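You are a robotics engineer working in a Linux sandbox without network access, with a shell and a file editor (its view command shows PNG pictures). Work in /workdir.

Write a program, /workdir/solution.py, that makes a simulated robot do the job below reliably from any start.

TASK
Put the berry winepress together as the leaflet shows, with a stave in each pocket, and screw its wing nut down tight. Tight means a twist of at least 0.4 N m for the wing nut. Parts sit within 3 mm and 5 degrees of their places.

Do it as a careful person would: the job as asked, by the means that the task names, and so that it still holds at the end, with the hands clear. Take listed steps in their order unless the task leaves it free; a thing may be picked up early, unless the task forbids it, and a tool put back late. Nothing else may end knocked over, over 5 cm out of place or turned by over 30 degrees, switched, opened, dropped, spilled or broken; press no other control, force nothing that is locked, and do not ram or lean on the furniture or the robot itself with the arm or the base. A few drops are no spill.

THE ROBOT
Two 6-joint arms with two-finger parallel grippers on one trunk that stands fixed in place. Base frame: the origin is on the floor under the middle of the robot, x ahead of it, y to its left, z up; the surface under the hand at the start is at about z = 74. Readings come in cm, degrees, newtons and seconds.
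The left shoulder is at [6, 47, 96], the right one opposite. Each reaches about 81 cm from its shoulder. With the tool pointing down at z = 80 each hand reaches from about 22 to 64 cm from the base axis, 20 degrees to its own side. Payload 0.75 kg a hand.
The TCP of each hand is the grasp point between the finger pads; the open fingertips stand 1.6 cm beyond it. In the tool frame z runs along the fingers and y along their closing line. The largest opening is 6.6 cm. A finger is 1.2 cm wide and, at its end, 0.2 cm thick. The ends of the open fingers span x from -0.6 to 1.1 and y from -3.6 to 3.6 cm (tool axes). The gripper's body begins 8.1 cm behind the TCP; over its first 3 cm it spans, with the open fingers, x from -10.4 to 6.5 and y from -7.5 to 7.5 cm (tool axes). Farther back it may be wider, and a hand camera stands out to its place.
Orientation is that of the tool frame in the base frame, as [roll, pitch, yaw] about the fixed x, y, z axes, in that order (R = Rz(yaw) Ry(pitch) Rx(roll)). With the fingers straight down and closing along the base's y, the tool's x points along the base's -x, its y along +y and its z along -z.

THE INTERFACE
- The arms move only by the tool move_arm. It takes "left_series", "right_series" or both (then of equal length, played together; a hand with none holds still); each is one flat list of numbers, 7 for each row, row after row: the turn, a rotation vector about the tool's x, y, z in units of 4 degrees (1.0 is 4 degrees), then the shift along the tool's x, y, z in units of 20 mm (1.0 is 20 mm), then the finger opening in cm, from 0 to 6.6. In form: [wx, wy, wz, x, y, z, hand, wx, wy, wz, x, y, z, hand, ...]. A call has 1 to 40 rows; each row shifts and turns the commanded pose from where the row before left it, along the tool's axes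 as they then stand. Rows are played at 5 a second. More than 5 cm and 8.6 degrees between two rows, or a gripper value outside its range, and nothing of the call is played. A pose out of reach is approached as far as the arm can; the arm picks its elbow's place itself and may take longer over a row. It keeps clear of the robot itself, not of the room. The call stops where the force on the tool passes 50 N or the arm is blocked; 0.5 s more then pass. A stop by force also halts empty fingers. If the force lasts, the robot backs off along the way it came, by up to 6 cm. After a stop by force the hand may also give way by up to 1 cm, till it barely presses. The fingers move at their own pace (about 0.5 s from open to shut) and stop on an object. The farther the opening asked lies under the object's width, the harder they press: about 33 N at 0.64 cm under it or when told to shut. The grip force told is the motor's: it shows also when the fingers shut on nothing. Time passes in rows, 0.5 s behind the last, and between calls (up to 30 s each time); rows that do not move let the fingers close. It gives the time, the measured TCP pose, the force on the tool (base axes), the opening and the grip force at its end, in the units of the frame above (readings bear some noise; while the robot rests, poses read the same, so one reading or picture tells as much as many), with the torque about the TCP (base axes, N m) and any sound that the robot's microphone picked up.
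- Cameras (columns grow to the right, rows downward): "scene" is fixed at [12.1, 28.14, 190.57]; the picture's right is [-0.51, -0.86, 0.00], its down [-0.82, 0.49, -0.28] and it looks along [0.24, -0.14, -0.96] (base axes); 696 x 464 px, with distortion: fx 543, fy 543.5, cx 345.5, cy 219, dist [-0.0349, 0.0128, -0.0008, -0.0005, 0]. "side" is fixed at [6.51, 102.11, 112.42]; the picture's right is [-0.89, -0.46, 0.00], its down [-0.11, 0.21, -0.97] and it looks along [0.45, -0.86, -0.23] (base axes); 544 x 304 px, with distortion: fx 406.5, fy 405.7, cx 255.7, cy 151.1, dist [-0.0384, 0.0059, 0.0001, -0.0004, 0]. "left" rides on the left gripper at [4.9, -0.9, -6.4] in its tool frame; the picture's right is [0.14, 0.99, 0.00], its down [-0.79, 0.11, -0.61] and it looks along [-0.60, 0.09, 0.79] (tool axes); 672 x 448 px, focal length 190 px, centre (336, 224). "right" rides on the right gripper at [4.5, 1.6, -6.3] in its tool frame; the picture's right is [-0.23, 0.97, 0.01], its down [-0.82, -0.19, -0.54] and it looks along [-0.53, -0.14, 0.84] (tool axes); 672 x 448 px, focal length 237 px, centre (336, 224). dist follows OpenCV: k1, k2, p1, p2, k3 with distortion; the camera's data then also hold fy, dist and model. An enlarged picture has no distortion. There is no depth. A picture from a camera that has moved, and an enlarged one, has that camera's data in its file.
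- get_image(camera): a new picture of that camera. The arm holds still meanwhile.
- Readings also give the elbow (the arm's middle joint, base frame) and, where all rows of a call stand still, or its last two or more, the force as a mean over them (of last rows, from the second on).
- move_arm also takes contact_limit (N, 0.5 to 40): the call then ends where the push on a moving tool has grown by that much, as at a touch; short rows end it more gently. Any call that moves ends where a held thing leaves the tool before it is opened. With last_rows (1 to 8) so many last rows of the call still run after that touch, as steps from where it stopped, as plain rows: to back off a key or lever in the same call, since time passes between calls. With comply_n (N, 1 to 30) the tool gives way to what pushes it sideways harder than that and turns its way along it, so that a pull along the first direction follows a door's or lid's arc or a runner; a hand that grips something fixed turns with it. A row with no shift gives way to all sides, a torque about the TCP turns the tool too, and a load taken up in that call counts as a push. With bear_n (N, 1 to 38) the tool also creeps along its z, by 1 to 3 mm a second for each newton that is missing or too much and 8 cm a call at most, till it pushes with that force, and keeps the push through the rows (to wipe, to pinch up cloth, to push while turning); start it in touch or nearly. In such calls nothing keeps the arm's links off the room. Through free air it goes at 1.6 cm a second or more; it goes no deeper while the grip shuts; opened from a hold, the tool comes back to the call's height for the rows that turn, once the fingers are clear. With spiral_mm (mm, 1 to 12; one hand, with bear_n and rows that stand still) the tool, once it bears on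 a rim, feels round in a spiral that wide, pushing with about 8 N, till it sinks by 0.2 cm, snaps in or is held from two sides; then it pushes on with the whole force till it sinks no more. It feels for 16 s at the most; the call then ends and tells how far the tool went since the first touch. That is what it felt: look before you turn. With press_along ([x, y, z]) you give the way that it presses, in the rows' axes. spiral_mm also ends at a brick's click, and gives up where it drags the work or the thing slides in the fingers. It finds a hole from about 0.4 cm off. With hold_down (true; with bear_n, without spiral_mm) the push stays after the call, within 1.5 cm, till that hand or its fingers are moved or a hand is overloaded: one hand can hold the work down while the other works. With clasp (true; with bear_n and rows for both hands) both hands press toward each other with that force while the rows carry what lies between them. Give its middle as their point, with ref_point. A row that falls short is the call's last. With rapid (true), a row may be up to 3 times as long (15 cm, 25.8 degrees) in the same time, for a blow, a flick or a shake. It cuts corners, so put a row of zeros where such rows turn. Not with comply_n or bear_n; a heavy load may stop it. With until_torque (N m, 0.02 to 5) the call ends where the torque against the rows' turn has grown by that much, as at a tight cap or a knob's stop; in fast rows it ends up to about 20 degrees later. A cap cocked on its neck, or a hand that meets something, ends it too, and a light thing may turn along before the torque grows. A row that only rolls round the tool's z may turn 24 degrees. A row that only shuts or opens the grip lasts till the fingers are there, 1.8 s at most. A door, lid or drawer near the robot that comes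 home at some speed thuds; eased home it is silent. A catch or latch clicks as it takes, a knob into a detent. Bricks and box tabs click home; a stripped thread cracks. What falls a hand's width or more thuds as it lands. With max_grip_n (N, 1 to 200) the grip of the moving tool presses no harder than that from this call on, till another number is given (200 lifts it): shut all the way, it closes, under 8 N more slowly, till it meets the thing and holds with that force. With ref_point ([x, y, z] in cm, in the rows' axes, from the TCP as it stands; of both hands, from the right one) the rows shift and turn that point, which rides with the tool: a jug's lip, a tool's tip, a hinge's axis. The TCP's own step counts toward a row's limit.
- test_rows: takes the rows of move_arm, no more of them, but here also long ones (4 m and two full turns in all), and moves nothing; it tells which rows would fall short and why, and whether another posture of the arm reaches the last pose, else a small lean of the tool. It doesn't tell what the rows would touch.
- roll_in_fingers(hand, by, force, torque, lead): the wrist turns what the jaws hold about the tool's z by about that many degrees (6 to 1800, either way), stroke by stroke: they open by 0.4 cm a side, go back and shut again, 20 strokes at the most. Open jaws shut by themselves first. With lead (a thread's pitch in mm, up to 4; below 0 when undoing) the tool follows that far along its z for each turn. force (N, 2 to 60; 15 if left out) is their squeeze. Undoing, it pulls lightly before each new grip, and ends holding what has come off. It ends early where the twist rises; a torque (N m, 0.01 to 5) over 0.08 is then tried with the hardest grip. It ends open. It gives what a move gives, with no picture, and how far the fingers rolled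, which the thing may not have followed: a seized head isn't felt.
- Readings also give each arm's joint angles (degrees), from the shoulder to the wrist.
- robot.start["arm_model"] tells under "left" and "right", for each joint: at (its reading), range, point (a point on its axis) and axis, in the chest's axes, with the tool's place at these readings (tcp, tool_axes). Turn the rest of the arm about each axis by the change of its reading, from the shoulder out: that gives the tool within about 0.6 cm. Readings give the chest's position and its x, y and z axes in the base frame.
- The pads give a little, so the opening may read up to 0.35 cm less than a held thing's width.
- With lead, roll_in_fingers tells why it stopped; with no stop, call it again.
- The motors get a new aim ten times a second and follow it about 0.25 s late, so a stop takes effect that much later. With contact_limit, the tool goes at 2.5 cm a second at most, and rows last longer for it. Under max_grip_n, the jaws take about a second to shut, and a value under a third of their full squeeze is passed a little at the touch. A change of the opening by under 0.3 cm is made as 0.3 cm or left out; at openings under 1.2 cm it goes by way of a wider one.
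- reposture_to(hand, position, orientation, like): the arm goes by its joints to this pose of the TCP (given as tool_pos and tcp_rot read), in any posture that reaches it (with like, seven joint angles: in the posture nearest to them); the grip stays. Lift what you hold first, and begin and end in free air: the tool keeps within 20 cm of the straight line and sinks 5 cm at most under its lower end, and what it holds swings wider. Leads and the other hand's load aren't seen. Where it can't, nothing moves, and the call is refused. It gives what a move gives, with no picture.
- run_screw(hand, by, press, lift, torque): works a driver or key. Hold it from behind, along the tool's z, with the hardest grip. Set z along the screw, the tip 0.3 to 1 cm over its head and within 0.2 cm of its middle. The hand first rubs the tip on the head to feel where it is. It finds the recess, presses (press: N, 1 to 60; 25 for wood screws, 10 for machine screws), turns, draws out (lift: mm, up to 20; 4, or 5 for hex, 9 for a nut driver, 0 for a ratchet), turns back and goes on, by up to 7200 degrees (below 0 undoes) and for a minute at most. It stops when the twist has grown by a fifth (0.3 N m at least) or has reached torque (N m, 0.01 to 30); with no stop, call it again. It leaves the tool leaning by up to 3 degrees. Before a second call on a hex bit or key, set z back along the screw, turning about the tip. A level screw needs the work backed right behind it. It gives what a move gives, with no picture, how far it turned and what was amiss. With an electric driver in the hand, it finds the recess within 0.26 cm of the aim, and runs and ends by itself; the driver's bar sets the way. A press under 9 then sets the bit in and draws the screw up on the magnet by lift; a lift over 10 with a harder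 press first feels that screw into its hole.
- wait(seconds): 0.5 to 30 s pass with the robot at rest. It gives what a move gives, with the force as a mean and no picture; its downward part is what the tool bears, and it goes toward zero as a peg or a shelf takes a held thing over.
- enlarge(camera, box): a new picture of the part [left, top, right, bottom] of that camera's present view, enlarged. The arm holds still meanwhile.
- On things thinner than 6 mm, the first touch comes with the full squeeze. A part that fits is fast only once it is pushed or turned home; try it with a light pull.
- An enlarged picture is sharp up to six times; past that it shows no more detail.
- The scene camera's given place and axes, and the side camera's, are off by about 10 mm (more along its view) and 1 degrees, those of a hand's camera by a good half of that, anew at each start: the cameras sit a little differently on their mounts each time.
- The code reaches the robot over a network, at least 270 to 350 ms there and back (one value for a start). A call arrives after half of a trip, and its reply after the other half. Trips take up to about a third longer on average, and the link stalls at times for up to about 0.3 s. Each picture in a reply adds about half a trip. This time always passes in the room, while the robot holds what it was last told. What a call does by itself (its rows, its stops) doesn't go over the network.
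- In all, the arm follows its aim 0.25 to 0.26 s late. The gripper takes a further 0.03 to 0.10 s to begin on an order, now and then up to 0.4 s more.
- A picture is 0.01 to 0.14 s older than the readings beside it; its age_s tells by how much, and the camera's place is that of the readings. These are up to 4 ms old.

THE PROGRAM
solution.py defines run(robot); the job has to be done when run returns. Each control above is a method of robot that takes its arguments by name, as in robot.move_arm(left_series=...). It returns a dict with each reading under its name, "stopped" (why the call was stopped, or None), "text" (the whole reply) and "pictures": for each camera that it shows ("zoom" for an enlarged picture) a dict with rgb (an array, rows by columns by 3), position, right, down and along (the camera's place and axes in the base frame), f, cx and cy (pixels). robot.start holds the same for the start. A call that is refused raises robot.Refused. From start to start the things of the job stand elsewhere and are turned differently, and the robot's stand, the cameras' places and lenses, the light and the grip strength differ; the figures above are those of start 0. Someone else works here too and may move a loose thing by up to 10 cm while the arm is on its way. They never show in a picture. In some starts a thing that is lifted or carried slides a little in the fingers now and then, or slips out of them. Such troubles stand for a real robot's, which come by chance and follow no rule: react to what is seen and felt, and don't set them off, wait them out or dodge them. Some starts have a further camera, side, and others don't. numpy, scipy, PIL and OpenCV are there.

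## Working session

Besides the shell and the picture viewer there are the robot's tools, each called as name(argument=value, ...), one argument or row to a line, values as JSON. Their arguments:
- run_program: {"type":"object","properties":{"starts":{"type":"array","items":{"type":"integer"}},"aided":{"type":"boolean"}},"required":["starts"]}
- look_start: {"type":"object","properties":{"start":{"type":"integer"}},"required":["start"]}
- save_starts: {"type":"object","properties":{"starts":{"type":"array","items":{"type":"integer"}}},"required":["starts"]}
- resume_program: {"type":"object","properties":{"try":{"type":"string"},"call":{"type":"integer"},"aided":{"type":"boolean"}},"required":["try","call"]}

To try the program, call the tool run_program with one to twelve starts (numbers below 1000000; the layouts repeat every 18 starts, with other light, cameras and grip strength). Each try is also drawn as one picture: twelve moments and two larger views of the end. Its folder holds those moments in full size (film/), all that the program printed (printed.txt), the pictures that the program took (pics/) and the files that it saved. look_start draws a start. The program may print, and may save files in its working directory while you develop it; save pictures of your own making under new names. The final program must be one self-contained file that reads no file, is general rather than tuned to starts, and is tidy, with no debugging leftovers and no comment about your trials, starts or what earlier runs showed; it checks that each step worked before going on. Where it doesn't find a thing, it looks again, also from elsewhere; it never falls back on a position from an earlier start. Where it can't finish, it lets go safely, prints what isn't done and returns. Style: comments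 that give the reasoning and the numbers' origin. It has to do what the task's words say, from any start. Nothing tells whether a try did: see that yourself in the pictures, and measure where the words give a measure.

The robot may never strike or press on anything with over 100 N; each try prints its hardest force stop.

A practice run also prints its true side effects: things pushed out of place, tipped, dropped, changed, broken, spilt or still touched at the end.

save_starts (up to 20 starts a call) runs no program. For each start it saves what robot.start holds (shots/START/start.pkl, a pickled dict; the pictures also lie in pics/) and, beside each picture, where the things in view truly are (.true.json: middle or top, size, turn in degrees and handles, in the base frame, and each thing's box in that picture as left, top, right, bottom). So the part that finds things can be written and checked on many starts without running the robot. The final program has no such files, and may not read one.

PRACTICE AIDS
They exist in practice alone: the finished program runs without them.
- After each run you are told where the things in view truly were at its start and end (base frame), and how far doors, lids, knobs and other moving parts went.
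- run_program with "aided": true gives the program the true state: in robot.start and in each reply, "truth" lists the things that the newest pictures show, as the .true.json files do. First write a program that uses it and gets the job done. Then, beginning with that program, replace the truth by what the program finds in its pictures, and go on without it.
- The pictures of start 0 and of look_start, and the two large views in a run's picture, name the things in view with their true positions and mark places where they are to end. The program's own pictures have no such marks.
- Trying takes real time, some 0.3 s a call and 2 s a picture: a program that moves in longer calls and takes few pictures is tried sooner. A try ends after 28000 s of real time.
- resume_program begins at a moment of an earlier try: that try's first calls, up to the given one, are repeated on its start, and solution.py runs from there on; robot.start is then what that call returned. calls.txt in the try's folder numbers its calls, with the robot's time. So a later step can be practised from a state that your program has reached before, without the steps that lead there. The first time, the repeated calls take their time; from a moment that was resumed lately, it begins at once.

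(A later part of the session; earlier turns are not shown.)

```bash
cd /workdir && diff -r dev/src_066 src | head -400
```

```text
diff -r dev/src_066/30_parts.py src/30_parts.py
17,18c17,22
< # The sides that a part may fall on, as its turn about its own axis.  The nut rolls until a wing touches.
< FALLEN = {"stave": (0, 90), "spacer block": (0,), "thrust collar": (0,), "wing nut": (-15, 15)}
---
> REVERSIBLE = ("stave", "spacer block", "thrust collar")     # either end may be the foot
> # How a fallen part can lie, as its lean and its turn about its own axis: the faces of its convex hull that it
> # is stable on.  The nut lies on its hub and one wing or both, the plate on its hub, or on hub and rim.
> FALLEN = {"stave": [(90, 0), (90, 90)], "spacer block": [(90, 0)], "thrust collar": [(90, 0)],
>           "wing nut": [(90, -15), (90, 15), (132, 0)], "pressing plate": [(180, 0), (137, 0)],
>           "drain disc": [(180, 0)], "hoop": [(180, 0)]}
127,128c131,132
<     for roll in FALLEN.get(name, ()):
<         R = rot_x(-90 * DEG) @ rot_z(roll * DEG)
---
>     for lean, roll in FALLEN.get(name, ()):
>         R = rot_x(-lean * DEG) @ rot_z(roll * DEG)
130c134
<         sides.append(pose(rot_z(np.arange(0, 360 if name == "wing nut" else 180, 15) * DEG)) @ T)
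---
>         sides.append(pose(rot_z(np.arange(0, 180 if name in REVERSIBLE else 360, 15) * DEG)) @ T)
diff -r dev/src_066/60_world.py src/60_world.py
21c21,24
<         return self.name in FALLEN and lean_of(self.T) > 45 * DEG
---
>         return lean_of(self.T) > 45 * DEG
> 
>     def is_overturned(self):
>         return self.has_fallen() and self.name not in REVERSIBLE
diff -r dev/src_066/65_bench.py src/65_bench.py
156a157,159
>         # From its wrong side a flat part has the same outline, but at the wrong height.
>         if body.radius < TRAY_RADIUS and abs(apply(fit.T, body.centre)[2] - middle[2, 3]) > 2.5 * norm(fit.spread):
>             fit.score -= 0.25
167c170,171
<         """The pose of a thing that is none of the known ones, in one of the nests or on the table; else None."""
---
>         """The fit for a thing that is none of the known ones, in one of the nests or on the table.
>         Its pose is None if nothing fits."""
181c185
<         return best.T if best.score > SEEN else None
---
>         return best if best.score > SEEN else Fit(None)
188c192
<         self.base = self.add("base", self.search("base"))
---
>         self.base = self.add("base", self.search("base").T)
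197c201
<             rack = self.add("rack", self.search("rack", loaded_rack_body(self.scale, slots)))
---
>             rack = self.add("rack", self.search("rack", loaded_rack_body(self.scale, slots)).T)
201c205
<             self.add(name, self.search(name))
---
>             self.add(name, self.search(name).T)
diff -r dev/src_066/70_plans.py src/70_plans.py
7a8
> ASLANT = 35 * DEG   # the least slope at which the hand's body clears the table, with one finger over the other
21a23
>         self.tipped = None      # the grasp that this one leads to, if the part must first be tipped up
55,57c57,62
< def rim_grasps(s):
<     """Pinches across the two faces of a fallen wing nut's hub, down to 0.3 cm from its axis."""
<     grasps = [Grasp(0 * UP, heading, tilt * DEG, rolled, 2.42 * s, 0.6, 0)
---
> def rim_grasps(thing, s):
>     """Pinches across the two faces of an overturned part, with the fingers pointing at its axis."""
>     # The faces' distance, their radius, how far the fingertips go in from the rim, and the room beside each finger.
>     width, radius, depth, gap = {"wing nut": (2.42, 1.5, 1.2, 0.6), "pressing plate": (1.4, 4.3, 1.7, WIDE),
>                                  "drain disc": (0.27, 4.19, 1.7, WIDE), "hoop": (1.6, 6.15, 1.7, WIDE)}[thing.name]
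>     grasps = [Grasp(0 * UP, heading, tilt * DEG, rolled, width * s, gap, 0)
60c65,73
<         grasp.T = pose(rot_x(90 * DEG) @ grasp.T[:3, :3], grasp.width / 2 * UP) @ pose(p=-(TIP + 0.3) * UP)
---
>         R = rot_x(90 * DEG) @ grasp.T[:3, :3]
>         grasp.T = pose(R, grasp.width / 2 * UP - (radius * s - depth + TIP) * R[:, 2])
>         if lean_of(thing.T) > 165 * DEG:
>             # A hand cannot lie flat on the table.  It leans, and comes down with its
>             # lower fingertip 0.4 cm from the rim and from the table, to tip the part up.
>             grasp.tipped, ahead = copy(grasp), R[:, 2]
>             slant = rot_of(ASLANT * np.cross(ahead, UP))
>             tip = (thing.body.points[:, 2].max() - 0.4) * UP - (radius * s + 0.4) * ahead
>             grasp.T = pose(slant @ R, tip - slant @ (WIDE / 2 * UP + TIP * ahead))
103c116
<     if thing.has_fallen() and thing.name != "wing nut":     # either end may become its foot
---
>     if thing.has_fallen() and thing.name in REVERSIBLE:
diff -r dev/src_066/80_skills.py src/80_skills.py
73c73
<         """The pose of a part that has fallen onto the press, from close-ups by three cameras; else None."""
---
>         """Searches for a part that has fallen onto the press, in close-ups by three cameras."""
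81c81
<         return fit.T if fit.score > SEEN and fit.count > 2 * FEW else None
---
>         return fit if fit.score > SEEN and fit.count > 2 * FEW else Fit(None)
109c109
<         T = fit.T if fit.score > SEEN else self.bench.search(things[0].name, body)
---
>         T = fit.T if fit.score > SEEN else self.bench.search(things[0].name, body).T
114a115,124
>     def tip_up(self, arm, thing, grasp):
>         """Brings the lower finger under the rim of a part that lies on its head, and
>         lifts until the part lies along the fingers.  It pivots on the far edge of its hub."""
>         ahead = unit(arm.tool()[:3, 2] * [1, 1, 0])
>         pivot = np.r_[(thing.T[:3, 3] + 1.8 * ahead)[:2], self.bench.table]
>         T = pose(rot_of(ASLANT * np.cross(UP, ahead)), pivot) @ shifted(thing.T, -pivot)
>         thing.T = shifted(T, (pivot[2] - apply(T, thing.body.points)[:, 2].min()) * UP)
>         arm.fingers(grasp.width + 2)
>         arm.line(thing.T @ grasp.T, 0.3)
> 
132a143,145
>         if grasp.tipped:
>             grasp = grasp.tipped
>             self.tip_up(arm, thing, grasp)
241a255,267
> 
>     def stand_up(self, arm):
>         """Stands up an overturned load: rests it aslant on the rim of its foot, and draws back.
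>         Even the nut balances only at 45 degrees, so the load sinks onto its foot."""
>         thing = arm.load
>         self.inspect_hold(arm)
>         R = rot_of(ASLANT * np.cross(UP, unit(arm.hold[2, :3] * [1, 1, 0])))
>         T = self.bring(arm, self.spot_for(arm, pose(R, -(thing.body.points @ R[2]).min() * UP)))[0]
>         self.lower(arm, T, 0, -0.1)
>         arm.fingers(arm.grasp.release)
>         arm.load = thing.T = None
>         arm.line(arm.tool(arm.goal) @ pose(p=-3.5 * UP), 0.25)
>         self.rise(arm)
diff -r dev/src_066/85_nut.py src/85_nut.py
16c16
<         self.thing, self.rim_grasps = self.bench.named("wing nut")[0], rim_grasps(self.bench.scale)
---
>         self.thing = self.bench.named("wing nut")[0]
23,36d22
< 
<     def stand_up(self, arm):
<         """Stands up a fallen nut that is held by the faces of its hub.  A hand cannot lie flat on
<         the table, so it rests the nut on the rim of its foot, 35 degrees from upright, and draws
<         back.  The nut balances at 45 degrees, and so sinks onto its foot."""
<         self.fitter.inspect_hold(arm)
<         ahead = unit(arm.hold[2, :3] * [1, 1, 0])
<         aslant = pose(rot_of(35 * DEG * np.cross(UP, ahead)), 1.5 * self.bench.scale * np.sin(35 * DEG) * UP)
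<         T = self.fitter.bring(arm, self.fitter.spot_for(arm, aslant))[0]
<         self.fitter.lower(arm, T, 0, -0.1)
<         arm.fingers(arm.grasp.release)
<         arm.load = self.thing.T = None
<         arm.line(arm.tool(arm.goal) @ pose(p=-3.5 * UP), 0.25)
<         self.fitter.rise(arm)
diff -r dev/src_066/90_run.py src/90_run.py
39a40,42
>     def on_press(self, thing):
>         return thing.T is not None and norm((thing.T - self.bench.base.T)[:2, 3]) < TRAY_RADIUS
> 
41c44
<         """Searches for a lost part.  It may have fallen into a seat, or back into its rack.
---
>         """Searches for a lost part.  It may have fallen into a seat, back into its rack, or onto the press.
50,52c53,56
<         thing.T = bench.search(thing.name, nests=[T for T in nests if norm(taken - T[:3, 3]).min() > 0.7])
<         if thing.T is None:
<             thing.T = self.fitter.search_press(thing)
---
>         fit = bench.search(thing.name, nests=[T for T in nests if norm(taken - T[:3, 3]).min() > 0.7])
>         if fit.score < FOUND:
>             fit = max(fit, self.fitter.search_press(thing), key=lambda fit: fit.score)
>         thing.T = fit.T
88,89c92,93
<         if name == "wing nut" and things[0].has_fallen():
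<             return self.plan_grip(seats[0], things[0], self.nut.rim_grasps)
---
>         if things[0].is_overturned():
>             return self.plan_grip(seats[0], things[0], rim_grasps(things[0], bench.scale))
145c149
<         if name == "hoop" and not stuck and not self.reviewed:
---
>         if name == "hoop" and not self.reviewed and not any(map(self.on_press, self.loose(name))):
168,170c172,177
<         if move.place is self.nut.seat:
<             return self.nut.stand_up(move.arm) if move.thing.has_fallen() else self.nut.start(move.arm)
<         self.fitter.put(move.arm, move.place)
---
>         if move.thing.is_overturned():
>             self.fitter.stand_up(move.arm)
>         elif move.place is self.nut.seat:
>             self.nut.start(move.arm)
>         else:
>             self.fitter.put(move.arm, move.place)
```

```bash
cd /workdir && cat src/10_geometry.py src/30_parts.py src/60_world.py src/70_plans.py
```

```text
"""Puts the berry winepress together and screws its wing nut down tight.

The leaflet's order is: drain disc, ten staves, hoop, pressing plate, spacer
block, thrust collar, wing nut.

The parts leave 1 to 3 mm of room, while the arms' readings err by degrees and
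their force readings by 15 N.  So the work is guided by sight:

1. Drawings of the parts are fitted to the edges in the pictures.
2. Views of the bolted base from many postures calibrate both arms.
3. Each part is looked at before it is gripped, in the fingers, and in its seat.
4. What has been moved or has dropped is searched anew, and what has stuck is
   pressed home.
"""

from collections import Counter, namedtuple
from copy import copy
from itertools import chain, product

import cv2
import numpy as np
from scipy.optimize import least_squares, linear_sum_assignment
from scipy.spatial import ConvexHull
from scipy.spatial.transform import Rotation

# --------------------------------------------------------------------------
# Geometry.  Lengths are in cm, angles in radians, poses are 4 x 4 matrices.
# Most helpers take stacks of their arguments as well.
# --------------------------------------------------------------------------

DEG = np.pi / 180
UP = np.array([0.0, 0.0, 1.0])


def rot_about(axis, angle):
    i, j = (axis + 1) % 3, (axis + 2) % 3
    R = np.zeros(np.shape(angle) + (3, 3))
    R[..., axis, axis] = 1
    R[..., i, i] = R[..., j, j] = np.cos(angle)
    R[..., j, i], R[..., i, j] = np.sin(angle), -np.sin(angle)
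    return R


def rot_x(angle):
    return rot_about(0, angle)


def rot_y(angle):
    return rot_about(1, angle)


def rot_z(angle):
    return rot_about(2, angle)


def rot_of(vector):
    return cv2.Rodrigues(np.array(vector, float))[0]


def turn_of(R):
    return Rotation.from_matrix(R[..., :3, :3]).as_rotvec()


def norm(v):
    return np.linalg.norm(v, axis=-1)


def unit(v):
    return v / np.maximum(norm(v), 1e-12)[..., None]


def wrap(a, period=2 * np.pi):
    return (a + period / 2) % period - period / 2


def bearing(v):
    return np.arctan2(v[..., 1], v[..., 0])


def pose(R=np.eye(3), p=(0, 0, 0)):
    T = np.zeros(np.broadcast_shapes(np.shape(R)[:-2], np.shape(p)[:-1]) + (4, 4))
    T[..., :3, :3], T[..., :3, 3], T[..., 3, 3] = R, p, 1
    return T


def inv(T):
    return np.linalg.inv(T)


def apply(T, points):
    """Points moved by a pose; a stack of poses gives a stack of point sets."""
    return np.asarray(points) @ np.swapaxes(T[..., :3, :3], -1, -2) + (T[:3, 3] if T.ndim == 2 else T[..., None, :3, 3])


def shifted(T, by):
    return pose(T[..., :3, :3], T[..., :3, 3] + by)


def twist(x):
    """The pose for a shift x[:3] and a rotation vector x[3:6]."""
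    return pose(rot_of(x[3:6]), x[:3])


def untwist(T):
    return np.concatenate([T[..., :3, 3], turn_of(T)], -1)


def between(A, B, step):
    """Poses on the straight way from A to B, step cm or 4 * step degrees apart at most."""
    x = untwist(inv(A) @ B)
    n = int(max(norm(x[:3]), norm(x[3:]) / (4 * DEG)) / step) + 1
    return np.array([A @ twist(x * k / n) for k in range(n + 1)])


def yaw_of(T):
    return np.arctan2(T[1, 0] - T[0, 1], T[0, 0] + T[1, 1])


def lean_of(T):
    return np.arccos(np.clip(T[..., 2, 2], -1, 1))
# --------------------------------------------------------------------------
# The parts, measured in close-up pictures.  A kit's sizes all differ from
# these by one common factor, which is measured anew on its base.  Each part's
# origin is the middle of its underside.
# --------------------------------------------------------------------------

GREEN, RED, DARK_RED = (82, 102, 80), (135, 45, 52), (63, 18, 23)
PALE, BROWN, BRASS = (205, 157, 94), (133, 85, 54), (135, 99, 42)
GREY, STEEL, BLACK = (145, 140, 128), (185, 180, 175), (50, 49, 46)

TRAY_RADIUS, POCKET_RADIUS, POCKET_FLOOR, DECK, SPINDLE_TOP = 8.09, 5.0, 3.43, 5.62, 16.45
STAVE_WIDTH, STAVE_THICKNESS, STAVE_LENGTH = 2.4, 0.9, 8.0
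SLOT_PITCH, SLOT_FLOOR, RACK_TOP = 4.0, 0.8, 2.4

LOOSE_PARTS = ("hoop", "pressing plate", "drain disc", "spacer block", "wing nut", "thrust collar")     # by size
ROUND_PARTS = ("drain disc", "pressing plate", "spacer block", "thrust collar")
REVERSIBLE = ("stave", "spacer block", "thrust collar")     # either end may be the foot
# How a fallen part can lie, as its lean and its turn about its own axis: the faces of its convex hull that it
# is stable on.  The nut lies on its hub and one wing or both, the plate on its hub, or on hub and rim.
FALLEN = {"stave": [(90, 0), (90, 90)], "spacer block": [(90, 0)], "thrust collar": [(90, 0)],
          "wing nut": [(90, -15), (90, 15), (132, 0)], "pressing plate": [(180, 0), (137, 0)],
          "drain disc": [(180, 0)], "hoop": [(180, 0)]}


def box(xs, ys, zs):
    return np.array([(x, y, z) for x in xs for y in ys for z in zs], float)


def polygon(sides, apothem, z, turn=0.0):
    a = turn + (np.arange(sides) + 0.5) * 2 * np.pi / sides
    return np.c_[np.cos(a), np.sin(a), 0 * a] * apothem / np.cos(np.pi / sides) + z * UP


def bored(s, colour, *corners):
    """A turned part: its profile from the top of the bore round to the bore's foot."""
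    shaded = tuple(0.6 * c for c in colour)
    colours = [colour] * (len(corners) - 1) + [shaded, shaded]
    return Turned([(s * r, s * z, c) for (r, z), c in zip(corners + corners[:1], colours)])


def base_body(s):
    def block(corners, colour, turn=0.0):
        return Block(s * np.array(corners) @ rot_z(turn).T, colour)

    def turned(*profile):
        return Turned([(s * r, s * z, c) for r, z, c in profile])

    floor, lip, half = 3.86, DECK - 0.23, np.tan(18 * DEG)
    tray = turned((0, floor, DARK_RED), (7.57, floor, DARK_RED), (7.57, 4.6, RED), (7.96, 4.6, RED),
                  (TRAY_RADIUS, 4.47, RED), (TRAY_RADIUS, 3.45, RED), (0, 3.44, RED))
    spindle = turned((0, SPINDLE_TOP, GREY), (0.45, SPINDLE_TOP, GREY), (0.68, SPINDLE_TOP - 0.31, STEEL),
                     (0.68, 7.58, (180, 90, 100)), (0.68, DECK, RED))       # its smooth foot mirrors the deck
    deck = block(np.vstack([polygon(10, a, z, 18 * DEG) for a, z in ((4.33, DECK), (4.52, lip), (4.52, floor))]), RED)
    wall = [(r, side * r * half, z) for side in (-1, 1)
            for r, z in ((5.48, floor), (5.48, lip), (5.67, DECK), (6.0, DECK), (6.0, floor))]
    divider = [corner for r, z in ((4.03, floor), (4.03, lip), (4.42, DECK))
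               for corner in ((r, 0, z), (5.655, (5.655 - r) * half, z), (5.655, (r - 5.655) * half, z))]
    solids = [tray, spindle, deck]
    for turn in np.arange(10) * 36 * DEG:
        solids += [block(wall, RED, turn + 18 * DEG), block(divider, RED, turn)]
    for turn in np.arange(3) * 120 * DEG:
        leg = np.vstack([box((8.3, 9.1), (-0.89, 0.89), [0.41]), box((5.77, 6.57), (-0.89, 0.89), [3.44])])
        bolt = np.vstack([polygon(6, 0.53, z) for z in (0.41, 0.91)]) + [9.79, 0, 0]
        solids += [block(box((8.4, 10.58), (-1.29, 1.29), (0, 0.41)), RED, turn), block(leg, RED, turn),
                   block(bolt, GREY, turn)]
    return Body(*solids)


def stave_body(s):
    w, t = STAVE_WIDTH / 2, STAVE_THICKNESS / 2
    ends = box((0.15 - w, w - 0.15), (0.15 - t, t - 0.15), (0, STAVE_LENGTH))
    return Body(Block(s * np.vstack([ends, box((-w, w), (-t, t), (0.25, STAVE_LENGTH - 0.25))]), PALE))


def rack_body(s):
    return Body(Block(s * box((-10.4, 10.4), (-3, 3), (0, RACK_TOP)), BROWN))


def slot_poses(s):
    return pose(p=s * np.array([(k * SLOT_PITCH, 0, SLOT_FLOOR) for k in range(-2, 3)]))


def loaded_rack_body(s, slots):
    stave = stave_body(s).solids[0]
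    return Body(*rack_body(s).solids, *(Block(apply(T, stave.corners), stave.colour) for T in slots))


def leaflet_body(s, share=1.0):
    """The folded card, or a lower share of it.  Its origin is the middle of its front edge."""
    profile = share * np.array([(0, 0), (15.5, 24.5), (21, 0)])
    return Body(Block([(s * x, s * y, s * z) for x, z in profile for y in (-21, 21)], (290, 280, 265)))


def hoop_body(s):
    """A cap for the staves' tops, with its two lugs on the y axis."""
    side = (90, 108, 87)    # bright metal that mirrors the table
    ring = ((4.63, 1.6, GREY), (6.05, 1.6, GREY), (6.15, 1.5, side), (6.15, 0, side), (5.7, 0, side),
            (5.7, 1.3, side), (4.63, 1.3, side), (4.63, 1.6, side))
    lugs = [Block(s * box((-1.35, 1.35), (5.55 * e, 6.05 * e), (1.6, 3.6)), BLACK) for e in (-1, 1)]
    return Body(Turned([(s * r, s * z, c) for r, z, c in ring]), *lugs)


def nut_body(s):
    """The wing nut, with its wings on the x axis."""
    wing = ((1.3, 0.53), (1.3, 2.22), (3.4, 3.42), (4.2, 3.21), (4.2, 2.41), (3.77, 1.82))
    wings = [Block([(s * e * x, s * y, s * z) for x, z in wing for y in (-0.4, 0.4)], RED) for e in (-1, 1)]
    return Body(bored(s, RED, (0.75, 2.42), (1.29, 2.42), (1.5, 2.21), (1.5, 0), (0.75, 0)), *wings)


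def kit_bodies(s):
    return {
        "base": base_body(s), "rack": rack_body(s), "stave": stave_body(s), "hoop": hoop_body(s),
        "wing nut": nut_body(s), "leaflet": leaflet_body(s),
        "spout": Body(Block(s * box((-11, -TRAY_RADIUS), (-0.4, 0.4), (2.6, 4.3)), GREY)),      # from the base's origin
        "drain disc": Body(bored(s, GREY, (0.76, 1.8), (1.3, 1.8), (1.3, 0.27), (4.19, 0.27), (4.19, 0), (0.76, 0))),
        "pressing plate": Body(bored(s, PALE, (0.76, 3.6), (1.8, 3.6), (1.8, 1.4), (4.2, 1.4), (4.3, 1.3),
                                     (4.3, 0.15), (4.15, 0), (0.76, 0))),
        "spacer block": Body(bored(s, BROWN, (0.76, 2.4), (0.96, 2.6), (2.45, 2.6), (2.6, 2.45), (2.6, 0.15),
                                   (2.45, 0), (0.96, 0), (0.76, 0.2))),
        "thrust collar": Body(bored(s, BRASS, (0.76, 1.03), (0.93, 1.2), (1.5, 1.2), (1.6, 1.1), (1.6, 0.1),
                                    (1.5, 0), (0.93, 0), (0.76, 0.17))),
    }


def rests(name, body):
    """The poses in which a thing may lie on a table at the origin, turned in steps that a search
    can tell apart.  Only a close-up tells which side a small part lies on, so each side has a
    list of its own; a stave's sides differ enough to share one."""
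    step, period = {"rack": (15, 360), "wing nut": (22.5, 180), "hoop": (30, 180), "stave": (15, 180)}.get(name, (1, 1))
    sides = [pose(rot_z(np.arange(0, period, step) * DEG))]
    for lean, roll in FALLEN.get(name, ()):
        R = rot_x(-lean * DEG) @ rot_z(roll * DEG)
        T = pose(R, -(R @ body.centre) * [1, 1, 0] - (body.points @ R[2]).min() * UP)
        sides.append(pose(rot_z(np.arange(0, 180 if name in REVERSIBLE else 360, 15) * DEG)) @ T)
    return [np.vstack(sides)] if name == "stave" else sides
# --------------------------------------------------------------------------
# Obstacles.  The hands work from above, so a map of heights is enough.
# --------------------------------------------------------------------------

CELL = 0.1          # cm
MAP_CORNER, MAP_CELLS = np.array([0.0, -80.0]), np.array([1100, 1600])


def cells_of(points):
    return np.clip(((points[..., :2] - MAP_CORNER) / CELL).astype(int), 0, MAP_CELLS - 1)


class Thing:
    """A body at the pose where it was last seen."""

    def __init__(self, name, body, T):
        self.name, self.body, self.T = name, body, T
        self.mapped_at, self.patch = None, None

    def has_fallen(self):
        return lean_of(self.T) > 45 * DEG

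    def is_overturned(self):
        return self.has_fallen() and self.name not in REVERSIBLE

    def points(self):
        """Points on it, and its origin, so that a ring counts as closed."""
        return np.vstack([self.body.points, np.zeros(3)])

    def heights(self):
        """The window of the map that it covers, and its heights there."""
        if self.mapped_at is not self.T:
            cells = cells_of(apply(self.T, self.body.points))
            window = tuple(slice(a, b + 1) for a, b in zip(cells.min(0), cells.max(0)))
            places = (np.moveaxis(np.mgrid[window], 0, -1) + 0.5) * CELL + MAP_CORNER
            eye = self.T[:3, 3] + 3000 * UP
            rays = np.pad(places.reshape(-1, 2) - eye[:2], ((0, 0), (0, 1)), constant_values=-3000)
            heights = eye[2] - 3000 * cast([(self.body, self.T)], eye, rays)[0]
            self.mapped_at, self.patch = self.T, (window, heights.reshape(places.shape[:2]))
        return self.patch


class Relief:
    """The heights of the table, the things on it and the robot's stand, widened by a margin."""

    def __init__(self, things, table, margin):
        self.z = np.full(MAP_CELLS, table, np.float32)
        self.z[:round(18.5 / CELL)] = 87        # the stand's front edge and top, measured in pictures
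        for thing in things:
            window, heights = thing.heights()
            self.z[window] = np.maximum(self.z[window], heights)
        self.z = cv2.dilate(self.z, np.ones([2 * round(margin / CELL) + 1] * 2))

    def depth(self, T, points):
        """How far points that ride on the poses T must rise to be clear; below 0 if they are."""
        points = apply(T, points)
        cells = cells_of(points)
        return (self.z[cells[..., 0], cells[..., 1]] - points[..., 2]).max(-1)
# --------------------------------------------------------------------------
# Plans: which hand takes a part, and how.  An upright hand reaches only 60 cm,
# less than most of the work lies away, so the hands mostly lean.
# --------------------------------------------------------------------------

PAD = np.array([0.25, 0.0, 0.85])      # the middle of the fingers' last 1.5 cm, where they pinch
TILTS = (0, 12, 24, 33, 41, 48, 55, 63, 72)
ASLANT = 35 * DEG   # the least slope at which the hand's body clears the table, with one finger over the other
REGRASP = 8         # the cost of setting a part down to take it anew; an easy move costs about 3


class Grasp:
    """A pinch over the point (x, y) of a part, with the fingertips down to the
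    height z.  The hand points toward heading, tilt from the vertical, with its
    camera below it or, rolled, above.  T is the tool's pose in the part's frame."""

    def __init__(self, place, heading, tilt, rolled, width, gap, cost):
        R = rot_z(heading) @ rot_y(np.pi - tilt) @ rot_z(np.pi * rolled)
        lowest = ((box((-0.6, 0.9), [0], [TIP]) - PAD) @ R[2]).min()
        self.T = pose(R, place - lowest * UP) @ pose(p=-PAD)
        self.width, self.opening = width, min(width + 2 * gap, WIDE)
        self.release = min(width + 0.5, self.opening)
        self.tipped = None      # the grasp that this one leads to, if the part must first be tipped up
        # From above the hand, the camera sees less of what the fingers hold.
        self.cost = cost + ((tilt - 25 * DEG) / (30 * DEG)) ** 2 + rolled * (0.5 + tilt / (12 * DEG))
        trace("grasp", self, (round(heading / DEG), round(tilt / DEG), rolled, round(float(width), 1), cost))

    def as_held(self, hold):
        """This grasp, or what has become of it if the part has slid in the fingers."""
        slip = untwist(pose(p=-PAD) @ hold @ self.T @ pose(p=PAD))
        if norm(slip[:3]) < 0.3 and norm(slip[3:]) < 3 * DEG:
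            return self
        grasp = copy(self)
        grasp.T = inv(hold)
        return grasp


def grasps_for(name, s):
    """Each kind of pinch is: where, the hand's headings, the width, the room beside each finger, a cost."""
    kinds = {
        "drain disc": [((0, 0, 0.5), [0], 2.6, 0.8, 0)],
        "pressing plate": [((0, 0, 2.2), [0], 3.6, 0.8, 0)],
        "spacer block": [((0, 0, 1.0), [0], 5.2, 0.8, 0)],
        "thrust collar": [((0, 0, 0.24), [0], 3.2, 0.8, 0)],
        "wing nut": [((0, 0, 0.7), [0], 3.0, 0.8, 0), ((0, 0, 0.9), [-20, 20], 3.0, 0.8, 1),
                     ((0, 0, 1.3), [-40, 40], 3.0, 0.8, 4)],
        "hoop": [((0, 5.8, 1.9), [0, 180], 0.5, 0.7, 0)]       # by a lug, or by the ring
        + [(rot_z(a * DEG) @ (0, 5.39, 0.4), [a, a + 180], 1.52, 0.7, 2) for a in (45, 90, 135)],
        "stave": [((0, 0, 6.3), [0], STAVE_THICKNESS, 0.6, 0), ((0, 0, 6.7), [90], STAVE_WIDTH, 0.28, 1),
                  ((-0.8, 0, 6.5), [0], STAVE_THICKNESS, 0.6, 2), ((0, -0.8, 5.9), [90], STAVE_WIDTH, 0.6, 4)],
    }[name]
    return [Grasp(s * np.array(place), heading * DEG, tilt * DEG, rolled, s * width, gap, cost)
            for place, headings, width, gap, cost in kinds
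            for heading, tilt, rolled in product(headings, TILTS, (0, 1))]


def rim_grasps(thing, s):
    """Pinches across the two faces of an overturned part, with the fingers pointing at its axis."""
    # The faces' distance, their radius, how far the fingertips go in from the rim, and the room beside each finger.
    width, radius, depth, gap = {"wing nut": (2.42, 1.5, 1.2, 0.6), "pressing plate": (1.4, 4.3, 1.7, WIDE),
                                 "drain disc": (0.27, 4.19, 1.7, WIDE), "hoop": (1.6, 6.15, 1.7, WIDE)}[thing.name]
    grasps = [Grasp(0 * UP, heading, tilt * DEG, rolled, width * s, gap, 0)
              for heading, tilt, rolled in product((0, np.pi), TILTS, (0, 1))]
    for grasp in grasps:
        R = rot_x(90 * DEG) @ grasp.T[:3, :3]
        grasp.T = pose(R, grasp.width / 2 * UP - (radius * s - depth + TIP) * R[:, 2])
        if lean_of(thing.T) > 165 * DEG:
            # A hand cannot lie flat on the table.  It leans, and comes down with its
            # lower fingertip 0.4 cm from the rim and from the table, to tip the part up.
            grasp.tipped, ahead = copy(grasp), R[:, 2]
            slant = rot_of(ASLANT * np.cross(ahead, UP))
            tip = (thing.body.points[:, 2].max() - 0.4) * UP - (radius * s + 0.4) * ahead
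            grasp.T = pose(slant @ R, tip - slant @ (WIDE / 2 * UP + TIP * ahead))
    return grasps


def strain(q):
    """A cost that grows toward the limits of the postures.  Near the straight elbow
    there is no reach left for corrections, so that limit counts from farther off."""
    room = np.minimum(q - LOWEST, HIGHEST - q) / DEG
    cost = (np.exp(-np.maximum(room, 0) / [10, 4, 18, 15, 15, 8]) * [2, 2, 6, 2, 3, 2]).sum(-1)
    return np.where((room > [3, 1, 5, 5, 3, 4]).all(-1), cost + (q[..., 3] / 2) ** 2, np.inf)


class Place:
    """Where a part stands or may stand: at T, or turned about its z by any of so
    many equal steps.  Coming down, it meets its counterpart entry cm above there,
    and from fall cm above it may be left to slide home.  At a cost, it may come
    turned by play, which the counterpart then takes out."""

    def __init__(self, T, steps, entry=0.0, fall=0.0, play=0.0):
        self.T, self.entry, self.fall = T, entry, fall
        self.within = 0.18      # a part that is home is seen up to 0.15 cm off
        turns, askew = np.meshgrid(np.arange(steps) * 2 * np.pi / steps, np.unique([-play, 0, play]))
        self.poses, self.costs = T @ pose(rot_z((turns + askew).ravel())), np.abs(askew.ravel()) / DEG

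    def holds(self, thing):
        """Whether a thing has entered its counterpart here, home or not."""
        if thing.T is None:
            return False
        off = (thing.T - self.T)[:3, 3]
        return norm(off[:2]) < 0.6 and -0.5 < off[2] < self.entry - 0.1 and lean_of(thing.T) < 8 * DEG

    def has(self, thing):
        """Whether a thing sits here, foot and middle closer than the 3 mm and 5 degrees that the job asks for."""
        if not self.holds(thing) or lean_of(thing.T) > 4 * DEG:
            return False
        T, marks = inv(self.T) @ thing.T, np.outer([0, thing.body.centre[2]], UP)
        turned = thing.name == "hoop" and abs(wrap(yaw_of(T), np.pi)) > 3.5 * DEG
        return norm(apply(T, marks) - marks).max() < self.within and not turned


def place_of(thing):
    """The place where a thing lies, in all the poses that look the same."""
    place = Place(thing.T, 24 if thing.name in ROUND_PARTS else 2)
    if thing.has_fallen() and thing.name in REVERSIBLE:
        flip = pose(rot_x(np.pi), 2 * thing.body.centre)
        place.poses, place.costs = np.vstack([place.poses, place.poses @ flip]), np.tile(place.costs, 2)
    return place


class Planner:
    """Weighs arms and grasps for a part, among the things as they stand."""

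    def __init__(self, bench, thing, arms, grasps):
        self.arms, self.grasps, self.points = arms, grasps, thing.points()
        *self.reliefs, self.berth = (bench.relief(margin) for margin in (0.1, 0.4, BERTH))

    def access(self, place, taking):
        """For each arm and grasp: the cost of serving a place, the part's best pose
        there, the height above it where hand and part are clear of everything, and
        how early to let go because the fingers have no room farther down."""
        costs, lifts, falls = np.zeros((3, len(self.arms), len(self.grasps), len(place.poses)))
        tools = place.poses @ np.array([grasp.T for grasp in self.grasps])[:, None]
        sunk = self.berth.depth(place.poses, self.points)
        for a, arm in enumerate(self.arms):
            costs[a] = np.where(tools[..., 2, 2] < 0, strain(arm.posture(tools)) / 2 + place.costs, np.inf)
            for g, grasp in enumerate(self.grasps):
                k = np.flatnonzero(np.isfinite(costs[a, g]))
                points = arm.hand.points(grasp.opening if taking else grasp.release)
                tight, roomy = (relief.depth(tools[g, k], points) + 0.1 for relief in self.reliefs)
                wide = self.berth.depth(tools[g, k], arm.hand.points(WIDE))
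                lifts[a, g, k] = np.maximum(np.maximum(wide, sunk[k]) + BERTH, 4)
                falls[a, g, k] = np.clip(roomy, 0, place.fall)
                costs[a, g, k] += np.where(tight > place.fall, np.inf, 1.5 * (roomy > place.fall) + falls[a, g, k])
            costs[a] += strain(arm.posture(shifted(tools, lifts[a, ..., None] * UP))) / 2
        best = (*np.indices(costs.shape[:2]), costs.argmin(-1))
        return Access(costs[best], place.poses[best[2]], lifts[best], falls[best])

    def first_move(self, thing, source, goal, stops):
        """The first move on the cheapest route from the access at a thing's place to a goal,
        with up to two stops at which the thing is taken anew."""
        handling = np.array([grasp.cost for grasp in self.grasps])
        places = [goal, *stops]
        serving = np.array([self.access(place, place is not goal).cost for place in places])
        onward = np.r_[0, np.full(len(stops), np.inf)][:, None, None]       # the cost of the rest of the way
        for _ in range(2):
            onward[1:] = REGRASP + (serving[1:] + handling + (serving + onward).min(0)).min((1, 2), keepdims=True)
        costs = source.cost + handling + serving + onward
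        p, a, g = np.unravel_index(costs.argmin(), costs.shape)
        return Move(costs.min(), thing, self.arms[a], self.grasps[g], source.pose[a, g], source.lift[a, g], places[p])


Access = namedtuple("Access", "cost pose lift fall")
Move = namedtuple("Move", "cost thing arm grasp pose lift place")
```

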